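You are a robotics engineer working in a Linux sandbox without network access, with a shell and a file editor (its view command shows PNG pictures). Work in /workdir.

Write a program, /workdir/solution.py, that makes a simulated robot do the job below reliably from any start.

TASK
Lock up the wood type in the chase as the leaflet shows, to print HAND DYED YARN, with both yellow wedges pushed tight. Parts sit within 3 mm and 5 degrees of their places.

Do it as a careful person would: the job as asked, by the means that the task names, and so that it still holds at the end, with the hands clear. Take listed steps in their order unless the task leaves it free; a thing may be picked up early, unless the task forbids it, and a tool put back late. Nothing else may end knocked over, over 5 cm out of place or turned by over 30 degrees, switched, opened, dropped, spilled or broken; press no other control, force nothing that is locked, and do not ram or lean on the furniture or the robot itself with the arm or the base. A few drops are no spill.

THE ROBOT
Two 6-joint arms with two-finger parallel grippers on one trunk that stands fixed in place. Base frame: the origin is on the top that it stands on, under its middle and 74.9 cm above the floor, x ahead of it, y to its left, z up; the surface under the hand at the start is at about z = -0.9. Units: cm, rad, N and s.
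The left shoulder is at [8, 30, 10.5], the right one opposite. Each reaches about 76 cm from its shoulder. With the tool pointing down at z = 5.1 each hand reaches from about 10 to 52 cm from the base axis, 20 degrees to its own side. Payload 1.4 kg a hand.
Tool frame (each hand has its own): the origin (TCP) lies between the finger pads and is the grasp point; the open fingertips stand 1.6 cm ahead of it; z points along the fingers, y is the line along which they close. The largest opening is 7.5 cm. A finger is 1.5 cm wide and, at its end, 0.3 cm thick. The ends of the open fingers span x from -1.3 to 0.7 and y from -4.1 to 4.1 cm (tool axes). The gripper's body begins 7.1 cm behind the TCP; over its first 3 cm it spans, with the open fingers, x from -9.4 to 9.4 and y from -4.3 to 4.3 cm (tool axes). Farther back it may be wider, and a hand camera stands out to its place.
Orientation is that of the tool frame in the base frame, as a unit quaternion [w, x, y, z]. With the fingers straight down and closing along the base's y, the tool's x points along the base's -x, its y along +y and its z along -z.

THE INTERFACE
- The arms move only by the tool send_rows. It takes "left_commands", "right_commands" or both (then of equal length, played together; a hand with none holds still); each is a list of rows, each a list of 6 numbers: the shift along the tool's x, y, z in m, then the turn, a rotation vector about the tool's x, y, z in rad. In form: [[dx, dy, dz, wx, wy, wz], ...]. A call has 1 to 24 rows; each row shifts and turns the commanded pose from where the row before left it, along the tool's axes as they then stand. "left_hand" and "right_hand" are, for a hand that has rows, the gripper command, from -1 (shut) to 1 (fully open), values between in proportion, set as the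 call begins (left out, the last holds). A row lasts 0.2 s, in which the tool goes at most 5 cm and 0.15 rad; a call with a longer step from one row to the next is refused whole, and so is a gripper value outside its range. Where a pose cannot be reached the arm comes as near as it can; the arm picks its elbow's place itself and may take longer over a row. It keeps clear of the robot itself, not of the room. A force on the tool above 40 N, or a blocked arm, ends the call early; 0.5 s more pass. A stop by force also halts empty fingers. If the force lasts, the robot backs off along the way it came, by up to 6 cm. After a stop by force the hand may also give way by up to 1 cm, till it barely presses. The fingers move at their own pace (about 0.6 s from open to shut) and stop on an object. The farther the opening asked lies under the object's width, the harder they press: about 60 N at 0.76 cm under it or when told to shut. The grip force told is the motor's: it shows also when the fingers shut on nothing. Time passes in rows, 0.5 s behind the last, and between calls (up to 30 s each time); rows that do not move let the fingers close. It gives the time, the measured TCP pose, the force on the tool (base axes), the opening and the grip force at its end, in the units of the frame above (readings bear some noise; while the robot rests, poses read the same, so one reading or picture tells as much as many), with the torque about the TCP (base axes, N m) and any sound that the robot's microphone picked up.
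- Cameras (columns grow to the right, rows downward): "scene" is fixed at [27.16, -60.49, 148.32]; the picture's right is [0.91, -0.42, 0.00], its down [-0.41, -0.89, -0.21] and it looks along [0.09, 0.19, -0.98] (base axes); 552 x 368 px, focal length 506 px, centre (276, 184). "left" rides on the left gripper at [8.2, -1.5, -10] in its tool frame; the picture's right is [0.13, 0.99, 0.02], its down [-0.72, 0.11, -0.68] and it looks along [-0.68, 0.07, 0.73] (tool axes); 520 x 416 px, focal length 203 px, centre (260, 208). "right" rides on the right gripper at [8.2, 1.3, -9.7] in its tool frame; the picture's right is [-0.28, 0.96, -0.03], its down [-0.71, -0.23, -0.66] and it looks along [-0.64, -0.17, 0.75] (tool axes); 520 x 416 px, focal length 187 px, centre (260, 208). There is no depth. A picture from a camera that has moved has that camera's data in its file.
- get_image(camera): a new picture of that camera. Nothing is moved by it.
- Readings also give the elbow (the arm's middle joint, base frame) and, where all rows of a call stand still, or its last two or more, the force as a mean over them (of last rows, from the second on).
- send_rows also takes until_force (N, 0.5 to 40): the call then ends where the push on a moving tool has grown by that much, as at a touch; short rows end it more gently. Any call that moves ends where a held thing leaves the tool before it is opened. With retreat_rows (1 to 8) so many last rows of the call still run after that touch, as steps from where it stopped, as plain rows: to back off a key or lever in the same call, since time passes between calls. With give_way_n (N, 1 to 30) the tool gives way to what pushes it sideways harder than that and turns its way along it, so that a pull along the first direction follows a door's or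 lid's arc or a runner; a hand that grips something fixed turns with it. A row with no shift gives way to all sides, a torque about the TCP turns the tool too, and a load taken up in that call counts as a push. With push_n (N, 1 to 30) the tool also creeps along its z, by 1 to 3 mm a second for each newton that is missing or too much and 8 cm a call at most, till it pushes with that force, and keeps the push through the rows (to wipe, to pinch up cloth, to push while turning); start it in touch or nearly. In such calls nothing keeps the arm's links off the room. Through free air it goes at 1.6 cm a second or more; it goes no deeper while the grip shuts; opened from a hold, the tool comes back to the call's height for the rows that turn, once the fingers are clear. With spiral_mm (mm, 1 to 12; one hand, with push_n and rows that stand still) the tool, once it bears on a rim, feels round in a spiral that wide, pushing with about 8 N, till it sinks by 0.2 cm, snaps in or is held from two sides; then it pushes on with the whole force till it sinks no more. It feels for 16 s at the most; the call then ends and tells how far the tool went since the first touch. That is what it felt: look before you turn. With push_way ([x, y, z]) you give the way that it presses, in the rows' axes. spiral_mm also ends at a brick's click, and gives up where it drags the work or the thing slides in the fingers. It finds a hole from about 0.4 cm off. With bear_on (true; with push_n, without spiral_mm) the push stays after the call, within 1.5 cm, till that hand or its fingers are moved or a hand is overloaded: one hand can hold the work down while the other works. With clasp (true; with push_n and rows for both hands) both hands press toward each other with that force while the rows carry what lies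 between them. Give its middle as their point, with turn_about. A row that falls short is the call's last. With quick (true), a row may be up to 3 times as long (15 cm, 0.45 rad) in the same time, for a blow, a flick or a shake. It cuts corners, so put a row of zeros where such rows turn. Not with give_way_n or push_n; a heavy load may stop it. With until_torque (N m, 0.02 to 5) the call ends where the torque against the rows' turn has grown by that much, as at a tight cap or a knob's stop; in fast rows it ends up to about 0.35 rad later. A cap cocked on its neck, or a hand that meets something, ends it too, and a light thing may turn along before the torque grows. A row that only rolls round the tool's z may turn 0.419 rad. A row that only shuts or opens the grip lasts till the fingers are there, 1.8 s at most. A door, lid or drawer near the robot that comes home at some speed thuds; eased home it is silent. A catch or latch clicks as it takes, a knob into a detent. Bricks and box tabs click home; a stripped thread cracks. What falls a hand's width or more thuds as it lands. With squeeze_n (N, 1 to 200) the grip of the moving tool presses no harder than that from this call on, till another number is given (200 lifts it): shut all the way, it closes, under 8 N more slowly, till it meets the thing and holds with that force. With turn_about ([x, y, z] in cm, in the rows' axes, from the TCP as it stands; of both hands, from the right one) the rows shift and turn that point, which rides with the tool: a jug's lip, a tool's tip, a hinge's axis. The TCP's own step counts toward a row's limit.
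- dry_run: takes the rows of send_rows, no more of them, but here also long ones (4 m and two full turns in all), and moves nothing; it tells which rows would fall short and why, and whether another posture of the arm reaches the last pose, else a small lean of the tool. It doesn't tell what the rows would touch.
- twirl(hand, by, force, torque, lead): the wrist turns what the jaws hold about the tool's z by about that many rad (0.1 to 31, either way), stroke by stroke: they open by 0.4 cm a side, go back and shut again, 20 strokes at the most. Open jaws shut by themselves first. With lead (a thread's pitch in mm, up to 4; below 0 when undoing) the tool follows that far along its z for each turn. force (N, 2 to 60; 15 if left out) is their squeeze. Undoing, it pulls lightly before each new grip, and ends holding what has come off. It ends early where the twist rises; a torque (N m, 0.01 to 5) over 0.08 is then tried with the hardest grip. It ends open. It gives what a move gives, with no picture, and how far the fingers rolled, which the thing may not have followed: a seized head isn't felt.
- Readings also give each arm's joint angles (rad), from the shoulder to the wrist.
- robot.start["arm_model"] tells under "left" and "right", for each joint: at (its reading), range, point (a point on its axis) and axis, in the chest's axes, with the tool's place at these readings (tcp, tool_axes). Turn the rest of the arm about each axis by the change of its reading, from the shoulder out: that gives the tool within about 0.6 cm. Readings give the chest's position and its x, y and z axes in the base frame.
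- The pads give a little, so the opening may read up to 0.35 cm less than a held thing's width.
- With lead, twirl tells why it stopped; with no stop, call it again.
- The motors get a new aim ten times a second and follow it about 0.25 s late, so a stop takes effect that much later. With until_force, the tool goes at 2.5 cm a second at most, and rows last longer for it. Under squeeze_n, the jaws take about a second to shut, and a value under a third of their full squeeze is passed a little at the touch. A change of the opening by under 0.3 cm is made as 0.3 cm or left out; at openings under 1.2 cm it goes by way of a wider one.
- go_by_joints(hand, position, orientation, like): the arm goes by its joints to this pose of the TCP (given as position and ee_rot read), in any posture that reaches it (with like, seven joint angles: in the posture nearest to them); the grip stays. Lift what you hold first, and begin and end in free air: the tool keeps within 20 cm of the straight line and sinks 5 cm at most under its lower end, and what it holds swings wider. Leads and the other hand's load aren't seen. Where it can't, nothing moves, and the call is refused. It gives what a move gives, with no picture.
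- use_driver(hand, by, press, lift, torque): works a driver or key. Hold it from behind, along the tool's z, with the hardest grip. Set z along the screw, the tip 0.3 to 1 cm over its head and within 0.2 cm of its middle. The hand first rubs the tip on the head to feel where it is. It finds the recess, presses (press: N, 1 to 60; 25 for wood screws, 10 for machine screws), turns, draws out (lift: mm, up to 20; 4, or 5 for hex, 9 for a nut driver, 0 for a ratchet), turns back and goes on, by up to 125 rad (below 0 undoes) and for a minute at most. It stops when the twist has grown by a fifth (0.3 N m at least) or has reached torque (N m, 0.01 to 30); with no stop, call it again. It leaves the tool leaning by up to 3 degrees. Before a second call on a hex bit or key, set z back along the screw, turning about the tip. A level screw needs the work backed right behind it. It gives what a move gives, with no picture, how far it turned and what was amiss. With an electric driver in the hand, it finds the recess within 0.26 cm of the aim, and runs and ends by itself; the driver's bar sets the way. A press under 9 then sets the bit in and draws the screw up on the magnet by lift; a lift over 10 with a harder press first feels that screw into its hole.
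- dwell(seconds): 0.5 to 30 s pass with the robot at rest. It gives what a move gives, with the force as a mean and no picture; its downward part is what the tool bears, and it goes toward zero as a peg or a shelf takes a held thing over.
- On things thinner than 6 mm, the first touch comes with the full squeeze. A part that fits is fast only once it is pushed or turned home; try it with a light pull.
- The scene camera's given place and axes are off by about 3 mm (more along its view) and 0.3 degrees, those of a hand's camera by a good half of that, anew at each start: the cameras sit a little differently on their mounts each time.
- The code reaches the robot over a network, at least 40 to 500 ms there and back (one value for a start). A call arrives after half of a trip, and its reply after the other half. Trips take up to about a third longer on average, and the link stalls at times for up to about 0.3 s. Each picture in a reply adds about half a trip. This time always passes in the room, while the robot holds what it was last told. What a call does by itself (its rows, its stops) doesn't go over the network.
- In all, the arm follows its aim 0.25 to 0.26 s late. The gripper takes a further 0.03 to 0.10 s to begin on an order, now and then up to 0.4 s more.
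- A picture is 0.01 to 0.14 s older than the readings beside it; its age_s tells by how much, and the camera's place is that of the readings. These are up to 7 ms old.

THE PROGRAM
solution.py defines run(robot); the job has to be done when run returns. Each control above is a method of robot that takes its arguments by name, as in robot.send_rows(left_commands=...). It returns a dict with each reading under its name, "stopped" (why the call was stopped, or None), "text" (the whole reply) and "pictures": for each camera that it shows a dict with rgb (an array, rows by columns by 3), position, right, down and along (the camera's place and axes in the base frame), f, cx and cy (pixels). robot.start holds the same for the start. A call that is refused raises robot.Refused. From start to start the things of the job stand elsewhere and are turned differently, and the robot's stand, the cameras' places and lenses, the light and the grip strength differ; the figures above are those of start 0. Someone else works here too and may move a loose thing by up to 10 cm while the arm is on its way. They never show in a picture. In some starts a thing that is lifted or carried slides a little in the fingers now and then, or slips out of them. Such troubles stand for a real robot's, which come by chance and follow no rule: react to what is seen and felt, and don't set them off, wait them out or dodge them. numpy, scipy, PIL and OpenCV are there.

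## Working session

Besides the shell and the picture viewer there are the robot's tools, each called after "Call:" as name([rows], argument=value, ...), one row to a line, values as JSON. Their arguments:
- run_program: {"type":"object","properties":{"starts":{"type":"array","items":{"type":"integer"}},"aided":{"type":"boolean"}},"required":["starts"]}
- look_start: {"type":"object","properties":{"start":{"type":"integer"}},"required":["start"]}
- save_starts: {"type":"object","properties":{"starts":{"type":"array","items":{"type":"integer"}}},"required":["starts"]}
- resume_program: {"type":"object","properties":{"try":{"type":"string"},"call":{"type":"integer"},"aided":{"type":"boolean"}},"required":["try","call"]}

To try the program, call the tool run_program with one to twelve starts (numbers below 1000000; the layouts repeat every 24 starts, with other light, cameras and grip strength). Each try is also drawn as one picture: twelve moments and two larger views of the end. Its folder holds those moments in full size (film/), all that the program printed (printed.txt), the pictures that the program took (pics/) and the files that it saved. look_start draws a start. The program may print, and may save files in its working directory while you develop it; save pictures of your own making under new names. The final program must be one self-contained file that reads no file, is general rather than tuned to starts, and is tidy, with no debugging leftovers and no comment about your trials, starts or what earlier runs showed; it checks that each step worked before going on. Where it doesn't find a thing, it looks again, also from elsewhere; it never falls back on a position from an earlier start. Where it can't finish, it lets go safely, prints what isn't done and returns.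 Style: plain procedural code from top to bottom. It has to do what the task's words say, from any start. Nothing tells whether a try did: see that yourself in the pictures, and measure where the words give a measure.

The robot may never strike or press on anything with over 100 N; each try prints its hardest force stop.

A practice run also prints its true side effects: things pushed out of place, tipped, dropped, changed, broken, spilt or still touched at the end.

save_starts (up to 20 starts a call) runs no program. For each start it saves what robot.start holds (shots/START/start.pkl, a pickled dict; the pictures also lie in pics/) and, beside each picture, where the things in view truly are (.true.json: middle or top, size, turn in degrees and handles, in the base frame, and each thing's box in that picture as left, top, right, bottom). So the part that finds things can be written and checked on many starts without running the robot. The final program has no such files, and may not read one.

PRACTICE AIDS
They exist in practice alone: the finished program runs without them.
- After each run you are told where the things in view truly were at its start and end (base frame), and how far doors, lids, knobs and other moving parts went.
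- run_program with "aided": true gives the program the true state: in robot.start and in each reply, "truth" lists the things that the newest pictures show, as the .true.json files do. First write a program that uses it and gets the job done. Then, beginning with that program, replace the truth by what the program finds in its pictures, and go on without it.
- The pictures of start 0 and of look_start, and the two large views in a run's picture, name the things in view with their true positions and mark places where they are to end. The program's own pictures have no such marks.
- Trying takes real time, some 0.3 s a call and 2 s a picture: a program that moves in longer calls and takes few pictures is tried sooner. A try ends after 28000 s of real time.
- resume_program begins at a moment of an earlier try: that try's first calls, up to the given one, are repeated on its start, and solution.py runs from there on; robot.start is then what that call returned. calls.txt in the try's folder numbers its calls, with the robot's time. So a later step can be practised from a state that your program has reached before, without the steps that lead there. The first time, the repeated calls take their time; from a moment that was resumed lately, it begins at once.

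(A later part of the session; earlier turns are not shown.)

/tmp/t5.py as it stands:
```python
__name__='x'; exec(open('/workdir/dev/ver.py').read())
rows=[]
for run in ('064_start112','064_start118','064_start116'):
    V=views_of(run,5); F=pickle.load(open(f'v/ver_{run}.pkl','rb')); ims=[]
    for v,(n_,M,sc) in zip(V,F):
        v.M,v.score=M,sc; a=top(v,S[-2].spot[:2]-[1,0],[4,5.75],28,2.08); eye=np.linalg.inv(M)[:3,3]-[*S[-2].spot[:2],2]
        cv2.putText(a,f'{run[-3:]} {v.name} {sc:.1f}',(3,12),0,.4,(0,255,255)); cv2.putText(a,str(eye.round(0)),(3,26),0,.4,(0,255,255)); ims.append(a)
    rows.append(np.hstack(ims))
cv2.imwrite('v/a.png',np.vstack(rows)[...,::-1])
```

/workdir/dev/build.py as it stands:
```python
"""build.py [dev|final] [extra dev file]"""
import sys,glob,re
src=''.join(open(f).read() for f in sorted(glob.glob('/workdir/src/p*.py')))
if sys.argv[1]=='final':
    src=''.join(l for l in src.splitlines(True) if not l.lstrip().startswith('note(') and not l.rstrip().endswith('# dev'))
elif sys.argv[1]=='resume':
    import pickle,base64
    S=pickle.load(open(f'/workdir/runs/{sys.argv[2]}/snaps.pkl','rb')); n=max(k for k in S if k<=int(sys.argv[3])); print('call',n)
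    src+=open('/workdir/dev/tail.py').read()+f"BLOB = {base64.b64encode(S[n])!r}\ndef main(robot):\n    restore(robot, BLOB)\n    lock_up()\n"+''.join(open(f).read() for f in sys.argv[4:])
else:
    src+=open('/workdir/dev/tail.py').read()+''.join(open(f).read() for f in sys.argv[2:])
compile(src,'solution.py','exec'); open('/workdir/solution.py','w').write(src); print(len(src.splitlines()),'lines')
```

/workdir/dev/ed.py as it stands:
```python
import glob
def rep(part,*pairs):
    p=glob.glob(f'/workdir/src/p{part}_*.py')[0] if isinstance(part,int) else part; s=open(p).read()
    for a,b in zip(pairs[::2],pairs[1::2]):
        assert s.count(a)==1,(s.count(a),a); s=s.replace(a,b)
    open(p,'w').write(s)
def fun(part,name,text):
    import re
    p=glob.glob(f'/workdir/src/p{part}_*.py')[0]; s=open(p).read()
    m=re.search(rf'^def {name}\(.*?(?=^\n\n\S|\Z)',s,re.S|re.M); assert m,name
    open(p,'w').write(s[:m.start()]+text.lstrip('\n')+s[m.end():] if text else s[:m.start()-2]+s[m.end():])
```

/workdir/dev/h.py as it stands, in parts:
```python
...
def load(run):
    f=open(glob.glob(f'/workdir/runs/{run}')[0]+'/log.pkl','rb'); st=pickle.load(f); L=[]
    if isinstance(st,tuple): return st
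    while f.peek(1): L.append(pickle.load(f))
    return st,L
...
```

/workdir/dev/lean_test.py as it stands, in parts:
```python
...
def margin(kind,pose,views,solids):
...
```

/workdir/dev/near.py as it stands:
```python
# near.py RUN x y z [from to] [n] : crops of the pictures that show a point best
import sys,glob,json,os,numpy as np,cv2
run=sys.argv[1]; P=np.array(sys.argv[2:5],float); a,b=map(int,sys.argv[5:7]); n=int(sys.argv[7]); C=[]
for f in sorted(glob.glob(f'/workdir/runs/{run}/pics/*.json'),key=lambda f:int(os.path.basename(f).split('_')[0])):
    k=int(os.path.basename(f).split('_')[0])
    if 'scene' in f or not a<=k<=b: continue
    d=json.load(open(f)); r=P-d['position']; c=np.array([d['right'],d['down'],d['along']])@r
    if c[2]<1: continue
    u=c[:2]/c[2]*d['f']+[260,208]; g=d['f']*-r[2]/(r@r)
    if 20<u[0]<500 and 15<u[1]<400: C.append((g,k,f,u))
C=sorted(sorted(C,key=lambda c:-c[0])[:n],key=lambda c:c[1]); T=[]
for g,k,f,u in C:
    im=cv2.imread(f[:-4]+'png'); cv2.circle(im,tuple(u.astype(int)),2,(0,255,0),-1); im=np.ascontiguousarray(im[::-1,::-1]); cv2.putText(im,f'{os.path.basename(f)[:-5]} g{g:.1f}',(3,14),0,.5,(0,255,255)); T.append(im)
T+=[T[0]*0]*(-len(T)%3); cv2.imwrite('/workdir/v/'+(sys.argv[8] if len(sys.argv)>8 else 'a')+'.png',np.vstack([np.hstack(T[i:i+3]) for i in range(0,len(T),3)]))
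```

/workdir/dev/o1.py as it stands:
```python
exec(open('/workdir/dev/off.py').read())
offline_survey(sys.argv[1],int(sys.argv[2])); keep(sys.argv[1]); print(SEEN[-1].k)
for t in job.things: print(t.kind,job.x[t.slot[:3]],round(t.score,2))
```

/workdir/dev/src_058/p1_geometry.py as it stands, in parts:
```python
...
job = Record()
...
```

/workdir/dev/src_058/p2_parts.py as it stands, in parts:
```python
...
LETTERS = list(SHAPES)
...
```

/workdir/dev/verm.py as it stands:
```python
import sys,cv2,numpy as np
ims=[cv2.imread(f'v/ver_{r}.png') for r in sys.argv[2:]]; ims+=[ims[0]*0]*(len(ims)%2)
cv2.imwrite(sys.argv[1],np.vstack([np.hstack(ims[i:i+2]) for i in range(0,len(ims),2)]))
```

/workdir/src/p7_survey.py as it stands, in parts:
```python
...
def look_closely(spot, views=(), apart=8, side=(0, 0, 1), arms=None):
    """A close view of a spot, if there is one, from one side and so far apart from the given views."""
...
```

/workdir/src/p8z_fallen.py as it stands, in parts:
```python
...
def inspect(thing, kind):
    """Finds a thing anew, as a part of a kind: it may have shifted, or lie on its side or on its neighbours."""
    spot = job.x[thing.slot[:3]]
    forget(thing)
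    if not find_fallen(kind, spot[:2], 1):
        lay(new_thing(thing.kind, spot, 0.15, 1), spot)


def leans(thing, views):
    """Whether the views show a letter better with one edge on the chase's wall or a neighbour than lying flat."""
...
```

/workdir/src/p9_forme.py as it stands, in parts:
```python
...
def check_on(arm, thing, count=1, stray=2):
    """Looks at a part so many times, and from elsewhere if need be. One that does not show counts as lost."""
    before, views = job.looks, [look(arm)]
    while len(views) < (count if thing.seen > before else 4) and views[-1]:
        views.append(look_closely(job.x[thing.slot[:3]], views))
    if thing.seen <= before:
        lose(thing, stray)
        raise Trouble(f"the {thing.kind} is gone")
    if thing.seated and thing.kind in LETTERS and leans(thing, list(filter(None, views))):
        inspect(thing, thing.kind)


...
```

```bash
cd /workdir && cat > /tmp/e5.py <<'EOF'
exec(open('dev/ed.py').read())
rep('src/p9_forme.py',
'''    if thing.seated and thing.kind in LETTERS and leans(thing, list(filter(None, views))):
        inspect(thing, thing.kind)
''',
'''    views = list(filter(None, views))
    if thing.seated and thing.kind in LETTERS and leans(thing, views):
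        for _ in range(2):
            views += filter(None, [look_closely(job.x[thing.slot[:3]], views)])
        if leans(thing, views):
            inspect(thing, thing.kind)
''',
'''    """Looks at a part so many times, and from elsewhere if need be. One that does not show counts as lost."""
''',
'''    """Looks at a part so many times, and from elsewhere if need be. One that does not show counts as lost, and a
    letter that leans in the chase is found anew."""
''')
EOF
python /tmp/e5.py; (python dev/lean_test.py 064_start115 064_start119 | grep -v False &
cat > /tmp/t8.py <<'EOF'
import sys; sys.argv=['x']; exec(open('/workdir/dev/lean_test.py').read())
C=[c for c in pickle.load(open('/tmp/lean_064_start116.pkl','rb')) if c['step']==10]
for c in C: c['view'].image=np.float32(c['view'].image)
for i in range(len(C)-3):
    c=C[i+2]; job.x=c['x']; print([q['k'] for q in C[i:i+3]],np.array(margin('N',c['pose'],[q['view'] for q in C[i:i+3]],c['solids'])))
EOF
python /tmp/t8.py; wait)
```

```text
[614, 616, 621] [0.22 0.35 0.   0.45]
[616, 621, 623] [0.18 0.36 0.   0.45]
[621, 623, 625] [0.29 0.48 0.   0.45]
[623, 625, 627] [0.27 0.45 0.   0.45]
[625, 627, 632] [0.27 0.35 0.   0.45]
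[627, 632, 634] [0.22 0.32 0.   0.6 ]
064_start115 9 strip 472 True 0.64 [0.32 0.32 3.   0.45]
064_start115 35 [-0.13 -0.09 -0.05] 0.1982211328688122
064_start119 4 strip 247 True 0.88 [0.43 0.41 2.   0.3 ]
064_start119 5 D 260 True 0.42 [0.22 0.3  2.   0.6 ]
064_start119 8 D 386 True 0.58 [0.35 0.4  1.   0.3 ]
064_start119 9 strip 422 True 0.76 [0.31 0.32 3.   0.6 ]
064_start119 10 N 429 True 0.41 [0.24 0.33 2.   0.6 ]
064_start119 12 A 526 True 0.64 [0.38 0.37 2.   0.3 ]
064_start119 34 [-0.13 -0.07  0.  ] 0.19517442158290318
```

```bash
cd /workdir && python dev/build.py final && python dev/lint.py | head -3 && cp solution.py dev/solution_067.py.txt && diff dev/solution_061.py.txt solution.py
```

```text
2747 lines
unused top {'run'}
unused attrs set()
long lines 0 120
2155a2156,2171
> def leans(thing, views):
>     """Whether the views show a letter better with one edge on the chase's wall or a neighbour than lying flat."""
>     shape, solids = thing.shape, all_solids(thing)
>     fields = [wire_field(view, 0.9, depth_map(view, solids)) for view in views]
>     spots = at_spot(lattice(spread(0.96, 0.12), spread(0.96, 0.12), spread(0.06, 0.06)))
>     scores = []
>     for side, tilt in [(0, 0), *lattice(range(4), [0.3, 0.45, 0.6])]:
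>         top = shape.top * np.cos(tilt) + shape.outline[:, int(side) % 2].max() * np.sin(tilt)
>         frames = (thing_frame(thing) @ spots @ scaled(job.x[SIZE]) @ shift(0, 0, top) @ spin(2, side * np.pi / 2)
>                   @ spin(1, tilt) @ spin(2, -side * np.pi / 2) @ shift(0, 0, -shape.top))
>         agree, count = sum(np.array(wire_scores(view, field, shape.all_wires, frames))
>                            for view, field in zip(views, fields))
>         scores.append((agree / (count + 10)).max())
>     return max(scores) > scores[0] + 0.02
> 
> 
2470c2486,2487
<     """Looks at a part so many times, and from elsewhere if need be. One that does not show counts as lost."""
---
>     """Looks at a part so many times, and from elsewhere if need be. One that does not show counts as lost, and a
>     letter that leans in the chase is found anew."""
2476a2494,2499
>     views = list(filter(None, views))
>     if thing.seated and thing.kind in LETTERS and leans(thing, views):
>         for _ in range(2):
>             views += filter(None, [look_closely(job.x[thing.slot[:3]], views)])
>         if leans(thing, views):
>             inspect(thing, thing.kind)
```

Call:
run_program(starts=[121,122,123,124,125,126,127,128,129,130])

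```text
start 121: the program ran to its end; ended at 2491 s after 998 calls; force stops 0; side effects: none; picture: runs/067_start121/film.png
truly, at the start (base frame, cm): iron chase middle [29.9, -21.9, 0.0], turned -42.0 degrees; letter d block middle [16.9, 13.2, 0.3], turned 135.0 degrees; letter n block middle [30.5, -0.5, 0.3], turned -29.0 degrees; letter a block middle [22.6, -5.7, 0.3], turned 137.0 degrees; letter h block middle [39.8, -8.4, 0.3], turned -145.0 degrees; furniture strip middle [30.3, -55.6, 0.0], turned -12.0 degrees; letter d block middle [66.5, -45.9, 0.3], turned -27.0 degrees; letter e block middle [25.3, -44.0, 0.3], turned 109.0 degrees; letter y block middle [21.1, -37.7, 0.3], turned -141.0 degrees; letter d block middle [50.0, -22.8, 0.3], turned 29.0 degrees; furniture strip middle [45.3, -38.9, 0.0], turned 49.0 degrees; letter n block middle [-9.5, -21.3, 0.3], turned -89.0 degrees; letter r block middle [47.0, -15.8, 0.3], turned -143.0 degrees; letter a block middle [-8.1, -5.3, 0.3], turned -32.0 degrees; letter y block middle [66.0, -30.9, 0.3], turned 150.0 degrees; dark taper stick middle [36.1, -39.0, 0.0], turned 49.0 degrees
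truly, at the end (base frame, cm): iron chase middle [29.9, -21.9, 0.0], turned -42.0 degrees; letter d block middle [25.6, -15.5, 0.9], turned -42.0 degrees; letter n block middle [32.2, -13.5, 0.9], turned 138.0 degrees; letter a block middle [35.0, -15.9, 0.9], turned -42.0 degrees; letter h block middle [37.8, -18.4, 0.9], turned 138.0 degrees; furniture strip middle [31.7, -16.9, 0.6], turned -42.0 degrees; letter d block middle [33.8, -22.8, 0.9], turned -42.0 degrees; letter e block middle [28.2, -17.8, 0.9], turned -42.0 degrees; letter y block middle [30.9, -20.2, 0.9], turned -42.0 degrees; letter d block middle [29.6, -11.1, 0.9], turned -42.0 degrees; furniture strip middle [27.7, -21.3, 0.6], turned -42.0 degrees; letter n block middle [21.6, -19.8, 0.9], turned 138.0 degrees; letter r block middle [24.1, -22.0, 0.9], turned -42.0 degrees; letter a block middle [26.7, -24.4, 0.9], turned -42.0 degrees; letter y block middle [29.7, -27.1, 0.9], turned -42.0 degrees; dark taper stick middle [36.4, -25.1, 0.6], turned 48.0 degrees

start 122: the program ran to its end; ended at 2314 s after 884 calls; force stops 0; side effects: none; picture: runs/067_start122/film.png
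truly, at the start (base frame, cm): iron chase middle [31.4, 4.7, 0.1], turned -98.0 degrees; letter d block middle [32.8, 31.2, 0.4], turned -92.0 degrees; letter n block middle [48.1, 9.4, 0.4], turned -60.0 degrees; letter a block middle [53.2, 32.2, 0.4], turned 171.0 degrees; letter h block middle [44.6, -8.9, 0.4], turned 36.0 degrees; furniture strip middle [14.9, -9.6, 0.1], turned 2.0 degrees; letter d block middle [20.3, 25.8, 0.4], turned -100.0 degrees; letter e block middle [26.2, 25.3, 0.4], turned -3.0 degrees; letter y block middle [33.9, 23.8, 0.4], turned -91.0 degrees; letter d block middle [1.4, -17.9, 0.4], turned -61.0 degrees; furniture strip middle [22.8, -20.1, 0.1], turned 166.0 degrees; letter n block middle [47.4, 26.0, 0.4], turned -12.0 degrees; letter r block middle [46.3, 2.5, 0.4], turned 79.0 degrees; letter a block middle [28.8, 37.7, 0.4], turned -168.0 degrees; letter y block middle [10.0, 10.0, 0.4], turned -144.0 degrees; dark taper stick middle [31.1, -13.7, 0.1], turned 172.0 degrees
truly, at the end (base frame, cm): iron chase middle [31.4, 4.7, 0.1], turned -98.0 degrees; letter d block middle [34.0, 11.3, 0.9], turned -98.0 degrees; letter n block middle [28.6, 12.1, 0.9], turned -98.0 degrees; letter a block middle [38.6, 3.9, 0.9], turned -98.0 degrees; letter h block middle [38.1, 0.5, 0.9], turned 82.0 degrees; furniture strip middle [36.1, 5.9, 0.7], turned -98.0 degrees; letter d block middle [39.5, 10.6, 0.9], turned -98.0 degrees; letter e block middle [33.6, 8.2, 0.9], turned -98.0 degrees; letter y block middle [33.2, 4.8, 0.9], turned -98.0 degrees; letter d block middle [32.7, 1.3, 0.9], turned -98.0 degrees; furniture strip middle [30.6, 6.7, 0.7], turned -98.0 degrees; letter n block middle [39.0, 7.3, 0.9], turned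 -98.0 degrees; letter r block middle [28.2, 9.1, 0.9], turned -98.0 degrees; letter a block middle [27.8, 5.8, 0.9], turned -98.0 degrees; letter y block middle [27.3, 2.2, 0.9], turned -98.0 degrees; dark taper stick middle [32.3, -2.0, 0.7], turned -8.0 degrees

start 123: the program ran to its end; ended at 2057 s after 778 calls; force stops 0; side effects: none; picture: runs/067_start123/film.png
truly, at the start (base frame, cm): iron chase middle [34.3, -0.2, 0.4], turned -93.0 degrees; letter d block middle [48.2, 32.9, 0.7], turned 130.0 degrees; letter n block middle [53.4, 27.2, 0.7], turned -103.0 degrees; letter a block middle [35.5, -30.0, 0.7], turned 102.0 degrees; letter h block middle [42.3, -16.8, 0.7], turned 76.0 degrees; furniture strip middle [23.0, -37.0, 0.5], turned -152.0 degrees; letter d block middle [16.1, -5.5, 0.7], turned 109.0 degrees; letter e block middle [25.6, 18.6, 0.7], turned -103.0 degrees; letter y block middle [49.8, 17.7, 0.7], turned -51.0 degrees; letter d block middle [36.9, 16.9, 0.7], turned 141.0 degrees; furniture strip middle [25.1, -22.7, 0.5], turned 168.0 degrees; letter n block middle [40.9, -22.7, 0.7], turned -105.0 degrees; letter r block middle [33.5, -20.2, 0.7], turned -106.0 degrees; letter a block middle [30.7, 28.9, 0.7], turned -172.0 degrees; letter y block middle [18.2, 13.0, 0.7], turned 38.0 degrees; dark taper stick middle [41.6, -40.9, 0.5], turned 8.0 degrees
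truly, at the end (base frame, cm): iron chase middle [34.3, -0.2, 0.4], turned -93.0 degrees; letter d block middle [35.9, -3.6, 1.3], turned -93.0 degrees; letter n block middle [30.8, 7.0, 1.3], turned -93.0 degrees; letter a block middle [41.6, -0.4, 1.3], turned -93.0 degrees; letter h block middle [41.4, -3.9, 1.3], turned 87.0 degrees; furniture strip middle [33.4, 1.7, 1.0], turned -93.0 degrees; letter d block middle [36.4, 6.7, 1.3], turned -93.0 degrees; letter e block middle [36.2, 3.5, 1.3], turned -93.0 degrees; letter y block middle [30.4, -3.1, 1.3], turned -93.0 degrees; letter d block middle [41.9, 6.4, 1.3], turned -93.0 degrees; furniture strip middle [38.9, 1.4, 1.0], turned -93.0 degrees; letter n block middle [41.8, 3.1, 1.3], turned -93.0 degrees; letter r block middle [30.7, 3.9, 1.3], turned -93.0 degrees; letter a block middle [30.5, 0.6, 1.3], turned -93.0 degrees; letter y block middle [36.1, 0.0, 1.3], turned -93.0 degrees; dark taper stick middle [35.8, -6.9, 1.0], turned -3.0 degrees

start 124: the program ran to its end; ended at 1854 s after 803 calls; force stops 0; side effects: none; picture: runs/067_start124/film.png
truly, at the start (base frame, cm): iron chase middle [37.7, -16.8, 0.3], turned -56.0 degrees; letter d block middle [39.6, -40.7, 0.6], turned 141.0 degrees; letter n block middle [13.9, -21.4, 0.6], turned -109.0 degrees; letter a block middle [9.4, -14.4, 0.6], turned -11.0 degrees; letter h block middle [50.3, -46.5, 0.6], turned -64.0 degrees; furniture strip middle [36.5, -35.6, 0.3], turned -137.0 degrees; letter d block middle [74.6, -26.3, 0.6], turned -84.0 degrees; letter e block middle [33.5, 4.9, 0.6], turned 146.0 degrees; letter y block middle [19.3, -7.5, 0.6], turned 15.0 degrees; letter d block middle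 [12.1, -0.9, 0.6], turned 28.0 degrees; furniture strip middle [58.1, -57.7, 0.3], turned 136.0 degrees; letter n block middle [21.9, 16.0, 0.6], turned -3.0 degrees; letter r block middle [57.6, -41.8, 0.6], turned 2.0 degrees; letter a block middle [37.6, 13.4, 0.6], turned 139.0 degrees; letter y block middle [-5.5, -8.2, 0.6], turned -131.0 degrees; dark taper stick middle [58.1, -32.8, 0.3], turned -39.0 degrees
truly, at the end (base frame, cm): iron chase middle [37.7, -16.8, 0.3], turned -56.0 degrees; letter d block middle [39.8, -7.3, 1.1], turned -56.0 degrees; letter n block middle [30.9, -13.1, 1.1], turned -56.0 degrees; letter a block middle [43.5, -12.7, 1.1], turned -56.0 degrees; letter h block middle [45.4, -15.5, 1.1], turned 124.0 degrees; furniture strip middle [40.3, -12.9, 0.8], turned 124.0 degrees; letter d block middle [40.9, -18.5, 1.1], turned -56.0 degrees; letter e block middle [37.1, -12.8, 1.1], turned -56.0 degrees; letter y block middle [38.9, -15.6, 1.1], turned -56.0 degrees; letter d block middle [35.4, -10.2, 1.1], turned -56.0 degrees; furniture strip middle [35.9, -15.8, 0.8], turned 124.0 degrees; letter n block middle [41.6, -10.0, 1.1], turned 124.0 degrees; letter r block middle [32.6, -15.7, 1.1], turned -56.0 degrees; letter a block middle [34.3, -18.3, 1.1], turned -56.0 degrees; letter y block middle [36.3, -21.3, 1.1], turned -56.0 degrees; dark taper stick middle [42.7, -21.1, 0.8], turned 34.0 degrees

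start 125: the program ran to its end; ended at 1908 s after 790 calls; force stops 0; side effects: none; picture: runs/067_start125/film.png
truly, at the start (base frame, cm): iron chase middle [41.0, -18.7, 0.1], turned -47.0 degrees; letter d block middle [46.5, -2.7, 0.4], turned -48.0 degrees; letter n block middle [37.1, 10.6, 0.4], turned -148.0 degrees; letter a block middle [63.0, -35.8, 0.4], turned -165.0 degrees; letter h block middle [65.1, -54.7, 0.4], turned 98.0 degrees; furniture strip middle [51.0, -42.0, 0.1], turned -121.0 degrees; letter d block middle [9.0, -9.0, 0.4], turned -161.0 degrees; letter e block middle [-2.6, -10.8, 0.4], turned 145.0 degrees; letter y block middle [37.5, 2.3, 0.4], turned 128.0 degrees; letter d block middle [64.6, -28.7, 0.4], turned 109.0 degrees; furniture strip middle [43.4, -40.2, 0.1], turned -104.0 degrees; letter n block middle [25.5, -37.4, 0.4], turned -165.0 degrees; letter r block middle [15.5, -20.9, 0.4], turned 33.0 degrees; letter a block middle [22.2, -12.3, 0.4], turned 24.0 degrees; letter y block middle [31.7, -5.7, 0.4], turned -26.0 degrees; dark taper stick middle [28.2, -27.8, 0.1], turned -41.0 degrees
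truly, at the end (base frame, cm): iron chase middle [41.0, -18.7, 0.1], turned -47.0 degrees; letter d block middle [37.7, -12.5, 0.9], turned -47.0 degrees; letter n block middle [33.7, -16.1, 0.9], turned -47.0 degrees; letter a block middle [37.9, -20.7, 0.9], turned -47.0 degrees; letter h block middle [48.3, -16.2, 0.9], turned 133.0 degrees; furniture strip middle [43.0, -14.4, 0.6], turned -47.0 degrees; letter d block middle [41.6, -8.9, 0.9], turned -47.0 degrees; letter e block middle [39.8, -14.8, 0.9], turned -47.0 degrees; letter y block middle [40.3, -23.3, 0.9], turned -47.0 degrees; letter d block middle [44.4, -19.8, 0.9], turned -47.0 degrees; furniture strip middle [39.1, -18.0, 0.6], turned -47.0 degrees; letter n block middle [43.8, -11.3, 0.9], turned 133.0 degrees; letter r block middle [35.8, -18.3, 0.9], turned -47.0 degrees; letter a block middle [46.1, -13.8, 0.9], turned -47.0 degrees; letter y block middle [42.0, -17.3, 0.9], turned -47.0 degrees; dark taper stick middle [46.6, -22.1, 0.6], turned 43.0 degrees

start 126: the program ran to its end; ended at 1772 s after 794 calls; force stops 0; side effects: none; picture: runs/067_start126/film.png
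truly, at the start (base frame, cm): iron chase middle [38.5, -16.5, 0.8], turned -29.0 degrees; letter n block middle [27.2, -5.0, 1.0], turned 110.0 degrees; letter a block middle [41.3, -0.2, 1.0], turned -75.0 degrees; letter h block middle [56.4, -11.0, 1.0], turned 46.0 degrees; furniture strip middle [51.0, -37.5, 0.8], turned -131.0 degrees; letter d block middle [75.8, -21.9, 1.0], turned -116.0 degrees; letter e block middle [2.8, -15.9, 1.0], turned 6.0 degrees; letter y block middle [32.4, -31.0, 1.0], turned 52.0 degrees; letter d block middle [21.1, -8.4, 1.0], turned -145.0 degrees; furniture strip middle [50.0, -26.4, 0.8], turned 37.0 degrees; letter n block middle [18.3, -27.9, 1.0], turned -64.0 degrees; letter r block middle [62.7, -31.5, 1.0], turned -98.0 degrees; letter a block middle [23.1, 9.7, 1.0], turned 156.0 degrees; letter y block middle [15.6, 16.1, 1.0], turned -124.0 degrees; dark taper stick middle [68.4, -45.5, 0.8], turned 102.0 degrees; red taper stick middle [60.9, -42.1, 0.8], turned 73.0 degrees
truly, at the end (base frame, cm): iron chase middle [38.5, -16.5, 0.8], turned -29.0 degrees; letter d block middle [33.6, -11.9, 1.5], turned -29.0 degrees; letter n block middle [38.9, -8.9, 1.5], turned -29.0 degrees; letter a block middle [36.3, -19.3, 1.5], turned -29.0 degrees; letter h block middle [44.6, -12.0, 1.5], turned -29.0 degrees; furniture strip middle [36.5, -16.5, 1.3], turned 151.0 degrees; letter d block middle [42.0, -16.6, 1.5], turned -29.0 degrees; letter e block middle [36.2, -13.3, 1.5], turned -29.0 degrees; letter y block middle [39.0, -14.9, 1.5], turned -29.0 degrees; letter d block middle [36.1, -7.3, 1.5], turned -29.0 degrees; furniture strip middle [39.1, -11.9, 1.3], turned -29.0 degrees; letter n block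 middle [31.0, -16.4, 1.5], turned -29.0 degrees; letter r block middle [33.6, -17.8, 1.5], turned -29.0 degrees; letter a block middle [41.7, -10.4, 1.5], turned -29.0 degrees; letter y block middle [39.3, -21.0, 1.5], turned -29.0 degrees; dark taper stick middle [44.7, -18.0, 1.3], turned 61.0 degrees

start 127: the program ran to its end; ended at 1195 s after 471 calls; force stops 0; side effects: none; picture: runs/067_start127/film.png
truly, at the start (base frame, cm): iron chase middle [41.0, -19.7, 0.9], turned -38.0 degrees; letter d block middle [81.5, -21.2, 1.2], turned 28.0 degrees; letter n block middle [33.2, 1.0, 1.2], turned 123.0 degrees; letter a block middle [17.8, -29.6, 1.2], turned 110.0 degrees; letter h block middle [24.2, -37.8, 1.2], turned -104.0 degrees; furniture strip middle [56.8, -30.4, 0.9], turned -120.0 degrees; letter d block middle [21.1, -21.1, 1.2], turned -174.0 degrees; letter e block middle [14.7, -19.6, 1.2], turned -29.0 degrees; letter y block middle [0.2, -14.5, 1.2], turned 81.0 degrees; letter d block middle [22.1, 13.3, 1.2], turned -22.0 degrees; furniture strip middle [78.5, -38.0, 0.9], turned 63.0 degrees; letter n block middle [33.6, -46.2, 1.2], turned 37.0 degrees; letter r block middle [15.5, -4.5, 1.2], turned 110.0 degrees; letter a block middle [13.8, 9.5, 1.2], turned -67.0 degrees; letter y block middle [27.1, -9.9, 1.2], turned 169.0 degrees; dark taper stick middle [32.7, -34.8, 0.9], turned -24.0 degrees
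truly, at the end (base frame, cm): iron chase middle [41.0, -19.7, 0.9], turned -38.0 degrees; letter d block middle [44.8, -20.3, 1.7], turned -38.0 degrees; letter n block middle [42.7, -11.6, 1.7], turned 142.0 degrees; letter h block middle [48.2, -15.9, 1.7], turned -38.0 degrees; furniture strip middle [42.4, -14.9, 1.4], turned 142.0 degrees; letter d block middle [36.6, -14.0, 1.7], turned -38.0 degrees; letter e block middle [39.2, -16.0, 1.7], turned -38.0 degrees; letter y block middle [41.9, -18.1, 1.7], turned -38.0 degrees; letter d block middle [40.0, -9.6, 1.7], turned -38.0 degrees; furniture strip middle [83.4, -46.0, 0.9], turned 64.0 degrees; letter n block middle [33.6, -46.2, 1.2], turned 37.0 degrees; letter r block middle [15.5, -4.5, 1.2], turned 110.0 degrees; letter a block middle [45.4, -13.8, 1.7], turned -38.0 degrees; letter y block middle [27.1, -9.9, 1.2], turned 169.0 degrees; dark taper stick middle [32.7, -34.8, 0.9], turned -24.0 degrees; red taper stick middle [63.1, -56.3, 0.9], turned 153.0 degrees
Giving up: the strip cannot be reached
Not done: part 10 (strip) is not in its place.
Not done: part 11 (N) is not in its place.
Not done: part 12 (R) is not in its place.
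Not done: part 13 (A) is not in its place.
Not done: part 14 (Y) is not in its place.
Not done: part 15 (dark taper) is not in its place.
Not done: part 16 (red taper) is not in its place.
Not done: part 17 (wedge) is not in its place.
Not done: part 18 (wedge) is not in its place.

start 128: the program ran to its end; ended at 1796 s after 712 calls; force stops 0; side effects: none; picture: runs/067_start128/film.png
truly, at the start (base frame, cm): iron chase middle [36.3, -28.6, 0.6], turned -79.0 degrees; letter d block middle [50.1, -22.8, 0.9], turned 17.0 degrees; letter n block middle [35.3, -14.5, 0.9], turned -117.0 degrees; letter a block middle [27.5, 0.4, 0.9], turned 79.0 degrees; letter h block middle [22.8, -66.3, 0.9], turned -52.0 degrees; furniture strip middle [25.1, -47.1, 0.7], turned 5.0 degrees; letter d block middle [20.7, -13.7, 0.9], turned 11.0 degrees; letter e block middle [49.2, -54.9, 0.9], turned 72.0 degrees; letter y block middle [46.3, 2.0, 0.9], turned 151.0 degrees; letter d block middle [21.7, -40.5, 0.9], turned 161.0 degrees; furniture strip middle [57.0, -62.6, 0.7], turned 13.0 degrees; letter n block middle [17.3, -24.2, 0.9], turned 68.0 degrees; letter r block middle [12.0, -2.8, 0.9], turned 36.0 degrees; letter a block middle [43.6, -44.8, 0.9], turned 136.0 degrees; letter y block middle [52.2, -43.1, 0.9], turned -97.0 degrees; dark taper stick middle [33.3, -57.1, 0.7], turned 20.0 degrees
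truly, at the end (base frame, cm): iron chase middle [36.3, -28.6, 0.6], turned -79.0 degrees; letter d block middle [41.8, -20.9, 1.4], turned -79.0 degrees; letter n block middle [42.4, -24.0, 1.4], turned 101.0 degrees; letter a block middle [43.1, -27.2, 1.4], turned -79.0 degrees; letter h block middle [43.7, -30.4, 1.4], turned -79.0 degrees; furniture strip middle [40.2, -26.1, 1.2], turned -79.0 degrees; letter d block middle [36.8, -21.9, 1.4], turned -79.0 degrees; letter e block middle [37.3, -24.9, 1.4], turned -79.0 degrees; letter y block middle [33.5, -32.2, 1.4], turned -79.0 degrees; letter d block middle [38.6, -31.4, 1.4], turned -79.0 degrees; furniture strip middle [35.1, -27.1, 1.2], turned -79.0 degrees; letter n block middle [31.6, -22.8, 1.4], turned -79.0 degrees; letter r block middle [32.2, -25.7, 1.4], turned -79.0 degrees; letter a block middle [32.8, -28.7, 1.4], turned -79.0 degrees; letter y block middle [37.9, -28.0, 1.4], turned -79.0 degrees; dark taper stick middle [39.2, -34.4, 1.2], turned 11.0 degrees

start 129: the program ran to its end; ended at 1880 s after 748 calls; force stops 0; side effects: none; picture: runs/067_start129/film.png
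truly, at the start (base frame, cm): iron chase middle [32.5, -17.3, 0.0], turned -81.0 degrees; letter d block middle [51.3, 12.2, 0.4], turned 114.0 degrees; letter n block middle [35.4, 18.6, 0.4], turned 97.0 degrees; letter a block middle [11.5, -0.1, 0.4], turned 141.0 degrees; letter h block middle [20.1, -1.4, 0.4], turned 5.0 degrees; furniture strip middle [24.3, -36.5, 0.1], turned 8.0 degrees; letter d block middle [41.4, -51.5, 0.4], turned 143.0 degrees; letter e block middle [48.9, -14.4, 0.4], turned -56.0 degrees; letter y block middle [10.9, 14.0, 0.4], turned -176.0 degrees; letter d block middle [26.8, 7.7, 0.4], turned 49.0 degrees; furniture strip middle [23.0, -42.2, 0.1], turned -163.0 degrees; letter n block middle [16.4, -18.1, 0.4], turned -50.0 degrees; letter r block middle [47.0, -5.9, 0.4], turned 117.0 degrees; letter a block middle [50.8, -27.9, 0.4], turned 149.0 degrees; letter y block middle [42.2, 5.6, 0.4], turned 4.0 degrees; dark taper stick middle [21.4, -55.3, 0.1], turned 161.0 degrees
truly, at the end (base frame, cm): iron chase middle [32.5, -17.3, 0.0], turned -81.0 degrees; letter d block middle [35.0, -20.5, 0.9], turned -81.0 degrees; letter n block middle [27.5, -10.6, 0.9], turned -81.0 degrees; letter a block middle [28.5, -17.3, 0.9], turned -81.0 degrees; letter h block middle [40.7, -19.7, 0.9], turned -81.0 degrees; furniture strip middle [37.0, -14.7, 0.7], turned -81.0 degrees; letter d block middle [33.3, -9.8, 0.9], turned -81.0 degrees; letter e block middle [33.8, -13.1, 0.9], turned -81.0 degrees; letter y block middle [29.1, -21.2, 0.9], turned -81.0 degrees; letter d block middle [39.1, -8.9, 0.9], turned -81.0 degrees; furniture strip middle [31.2, -15.6, 0.7], turned 99.0 degrees; letter n block middle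 [39.6, -12.4, 0.9], turned 99.0 degrees; letter r block middle [28.0, -13.8, 0.9], turned -81.0 degrees; letter a block middle [40.2, -16.0, 0.9], turned -81.0 degrees; letter y block middle [34.4, -16.7, 0.9], turned -81.0 degrees; dark taper stick middle [35.5, -23.9, 0.7], turned 9.0 degrees

start 130: the program ran to its end; ended at 2008 s after 811 calls; force stops 0; side effects: none; picture: runs/067_start130/film.png
truly, at the start (base frame, cm): iron chase middle [41.8, -20.6, 0.5], turned -45.0 degrees; letter d block middle [3.3, -10.7, 0.8], turned 45.0 degrees; letter n block middle [13.8, -23.6, 0.8], turned 86.0 degrees; letter a block middle [33.7, 5.5, 0.8], turned -34.0 degrees; letter h block middle [17.2, 3.4, 0.8], turned 13.0 degrees; furniture strip middle [24.9, -31.8, 0.6], turned -179.0 degrees; letter d block middle [21.8, 13.8, 0.8], turned -18.0 degrees; letter e block middle [34.8, 17.5, 0.8], turned 56.0 degrees; letter y block middle [19.2, -13.5, 0.8], turned 89.0 degrees; letter d block middle [39.4, -0.5, 0.8], turned -113.0 degrees; furniture strip middle [52.9, -37.2, 0.6], turned 46.0 degrees; letter n block middle [73.2, -32.5, 0.8], turned 160.0 degrees; letter r block middle [48.5, -35.4, 0.8], turned -153.0 degrees; letter a block middle [26.0, -7.6, 0.8], turned 80.0 degrees; letter y block middle [60.6, -23.8, 0.8], turned -50.0 degrees; dark taper stick middle [56.7, -40.1, 0.6], turned 48.0 degrees
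truly, at the end (base frame, cm): iron chase middle [41.8, -20.6, 0.5], turned -45.0 degrees; letter d block middle [45.7, -21.8, 1.4], turned -45.0 degrees; letter n block middle [44.6, -12.3, 1.4], turned 135.0 degrees; letter a block middle [38.5, -23.0, 1.4], turned -45.0 degrees; letter h block middle [49.9, -17.6, 1.4], turned -45.0 degrees; furniture strip middle [43.8, -15.8, 1.1], turned 135.0 degrees; letter d block middle [37.9, -14.0, 1.4], turned -45.0 degrees; letter e block middle [40.3, -16.5, 1.4], turned -45.0 degrees; letter y block middle [42.9, -19.0, 1.4], turned -45.0 degrees; letter d block middle [42.0, -9.8, 1.4], turned -45.0 degrees; furniture strip middle [39.7, -20.0, 1.1], turned -45.0 degrees; letter n block middle [33.6, -18.2, 1.4], turned 135.0 degrees; letter r block middle [36.0, -20.5, 1.4], turned -45.0 degrees; letter a block middle [47.2, -14.9, 1.4], turned -45.0 degrees; letter y block middle [41.4, -25.8, 1.4], turned -45.0 degrees; dark taper stick middle [48.2, -24.2, 1.1], turned 45.0 degrees
```

```bash
cd /workdir && for s in 121 122 123 124 125 126 128 129 130; do echo "$s: $(cat runs/067_start$s/printed.txt)"; done; (python dev/ver.py 067_start121 067_start122 067_start123 067_start124 067_start125 > /tmp/v1.txt 2>&1 & python dev/ver.py 067_start126 067_start128 067_start129 067_start130 > /tmp/v2.txt 2>&1; wait); cat /tmp/v1.txt /tmp/v2.txt | sed 's/np.float64//g'; python dev/verm.py v/m1.png 067_start121 067_start122 067_start123 067_start124 067_start125 067_start126 && python dev/verm.py v/m2.png 067_start128 067_start129 067_start130
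```

```text
121: 
122: 
123: 
124: 
125: 
126: 
128: 
129: 
130: 
067_start121 [('1036_right', (7.3)), ('1038_right', (3.2)), ('1040_right', (7.7)), ('1057_right', (8.7)), ('1059_right', (7.1))]
067_start122 [('923_right', (9.8)), ('925_right', (10.3)), ('927_right', (6.7)), ('941_right', (8.5)), ('943_right', (7.4))]
067_start123 [('814_left', (6.2)), ('816_left', (2.0)), ('818_left', (7.6)), ('832_left', (8.0)), ('835_left', (9.9))]
067_start124 [('838_right', (7.1)), ('840_right', (3.5)), ('842_right', (8.0)), ('858_right', (9.0)), ('860_right', (7.9))]
067_start125 [('823_right', (8.8)), ('827_right', (3.3)), ('829_right', (9.0)), ('843_right', (9.5)), ('845_right', (9.7))]
067_start126 [('828_right', (9.3)), ('830_right', (9.0)), ('833_right', (9.8)), ('847_right', (10.1)), ('849_right', (5.9))]
067_start128 [('746_right', (7.8)), ('748_right', (5.9)), ('750_right', (7.4)), ('764_right', (7.8)), ('766_right', (7.9))]
067_start129 [('782_right', (8.7)), ('784_right', (9.1)), ('788_right', (7.3)), ('802_right', (9.0)), ('804_right', (9.9))]
067_start130 [('846_right', (8.4)), ('849_right', (4.3)), ('852_right', (7.3)), ('866_right', (8.3)), ('868_right', (2.8))]
```

View /workdir/v/m1.png

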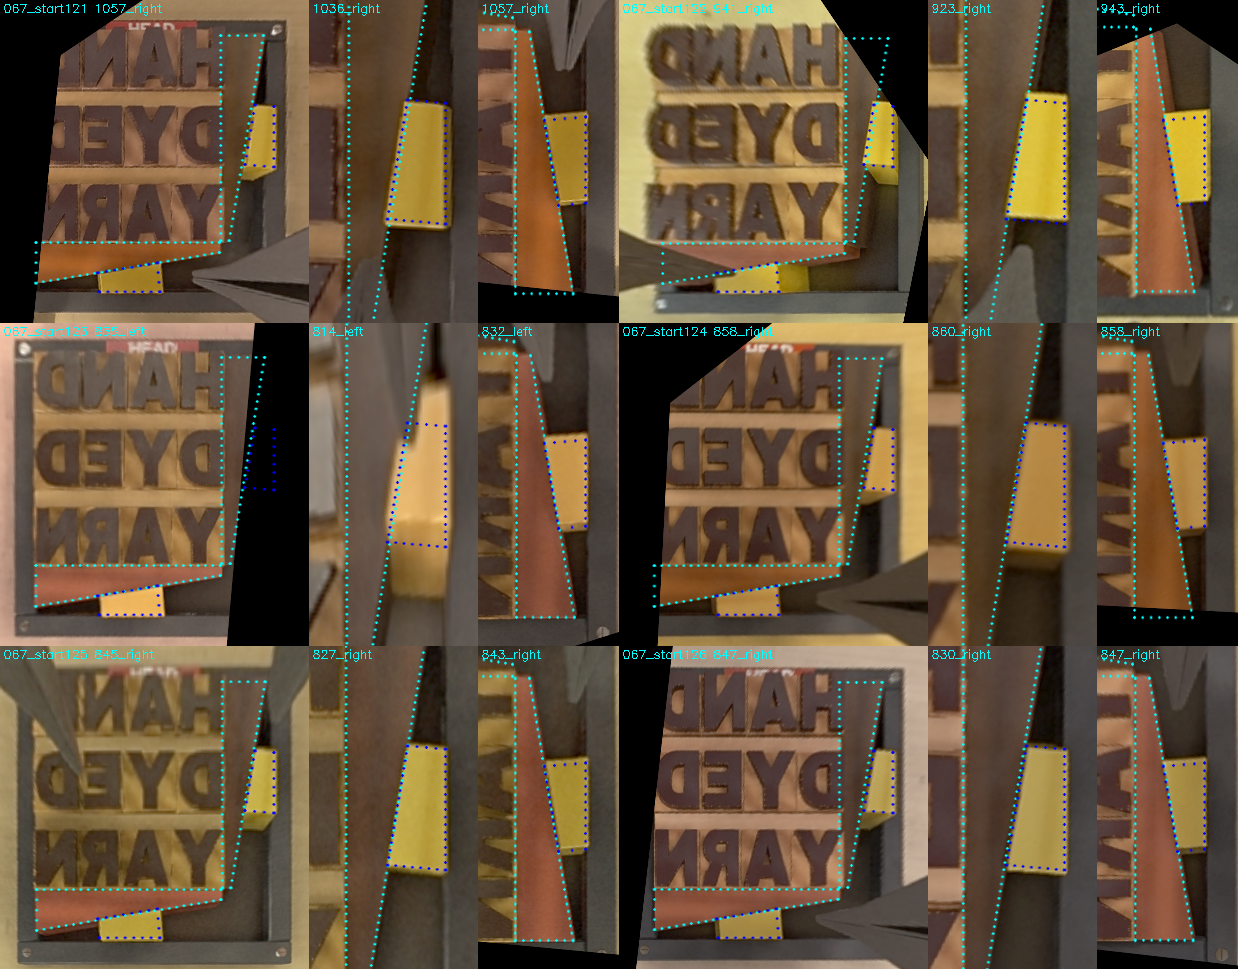

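View /workdir/v/m2.png

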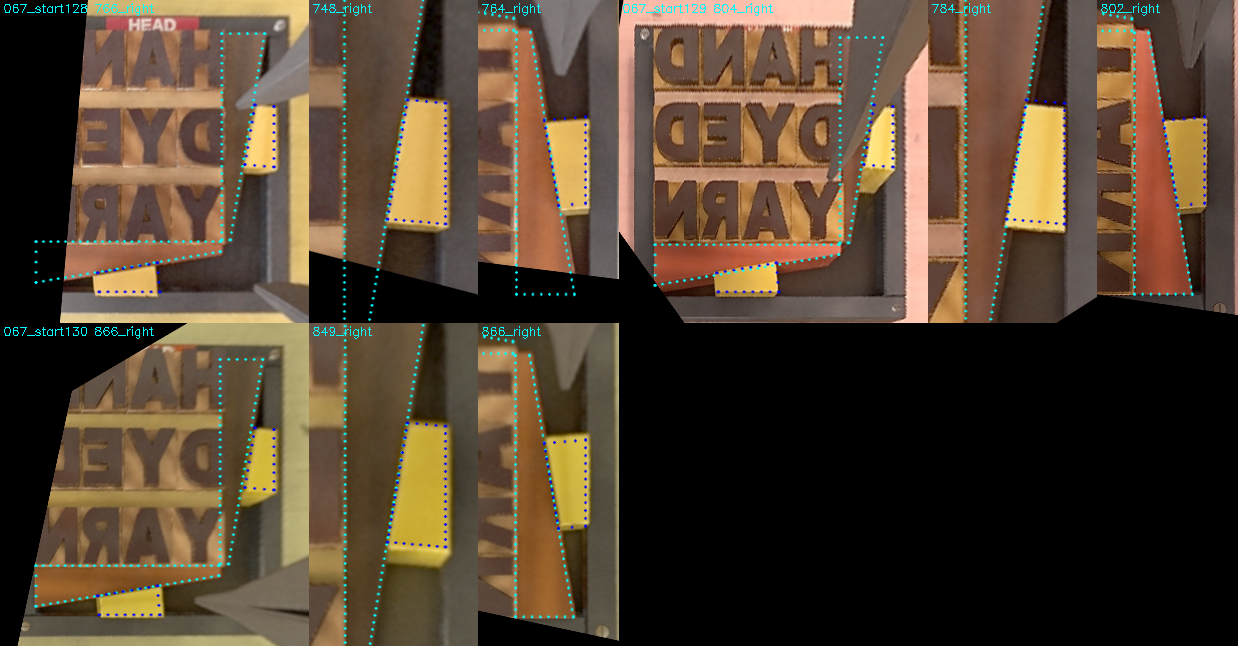

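View /workdir/runs/067_start127/film.png

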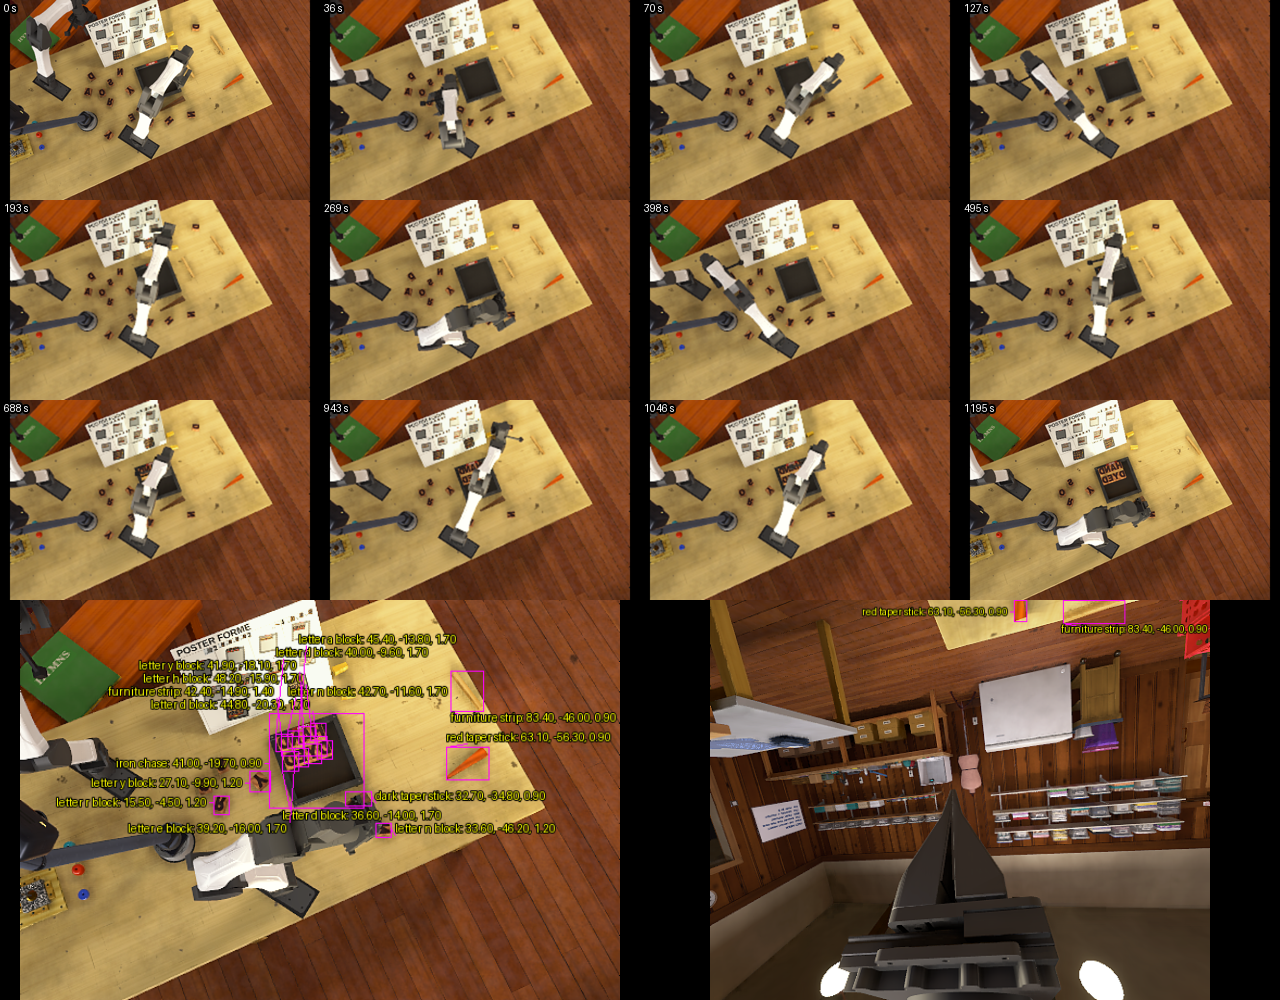

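Call:
save_starts(starts=[127])

```text
shots/127: start.pkl, pics/000_scene.true.json, pics/000_right.true.json, pics/000_left.true.json
```

```bash
cd /workdir && (nohup python dev/o1.py 067_start127 100 > /tmp/o127.txt 2>&1 &); sed -i "s/for run in (.*):/for run in sys.argv[1:]:/" /tmp/t5.py && python /tmp/t5.py 067_start123 067_start122 && cp v/a.png v/b.png && python - <<'EOF'
import cv2,numpy as np
a=cv2.imread('/workdir/v/b.png')
b=np.hstack([cv2.imread(f'/workdir/runs/067_start123/pics/{k}_left.png') for k in (814,816)])
b=np.pad(b,((0,0),(0,a.shape[1]-b.shape[1]),(0,0)))
cv2.imwrite('/workdir/v/b.png',np.vstack([a,b]))
EOF
tail -45 runs/067_start127/calls.txt | awk '{printf "%s:%s:%s ",$1,$2,substr($4,1,1)}'; ls runs/067_start127/pics | grep png | sort -n | tail -18 | tr '\n' ' '; python dev/near.py 067_start127 81 -42 1 470 999 9
```

```text
427:1052.8:g 428:1059.6:s 429:1062.8:s 430:1062.8:g 431:1063.0:g 432:1067.2:s 433:1071.1:s 434:1072.0:g 435:1072.0:g 436:1075.4:s 437:1075.5:g 438:1078.8:s 439:1078.8:g 440:1079.0:g 441:1081.0:s 442:1081.0:g 443:1083.5:s 444:1083.6:g 445:1086.3:s 446:1087.1:g 447:1087.2:g 448:1090.4:s 449:1090.5:g 450:1093.0:s 451:1093.0:g 452:1125.8:s 453:1126.6:g 454:1126.7:g 455:1129.3:s 456:1131.2:s 457:1133.0:s 458:1133.0:g 459:1135.1:s 460:1136.9:s 461:1139.1:s 462:1141.0:s 463:1143.3:s 464:1145.3:s 465:1149.7:s 466:1152.6:s 467:1152.7:g 468:1156.4:s 469:1189.6:s 470:1192.9:s 471:1194.6:s 461_right.png 467_right.png 469_right.png 475_right.png 478_right.png 479_right.png 483_right.png 485_right.png 487_right.png 488_scene.png 490_right.png 492_right.png 495_right.png 497_right.png 499_right.png 502_right.png 506_right.png 516_right.png 
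```

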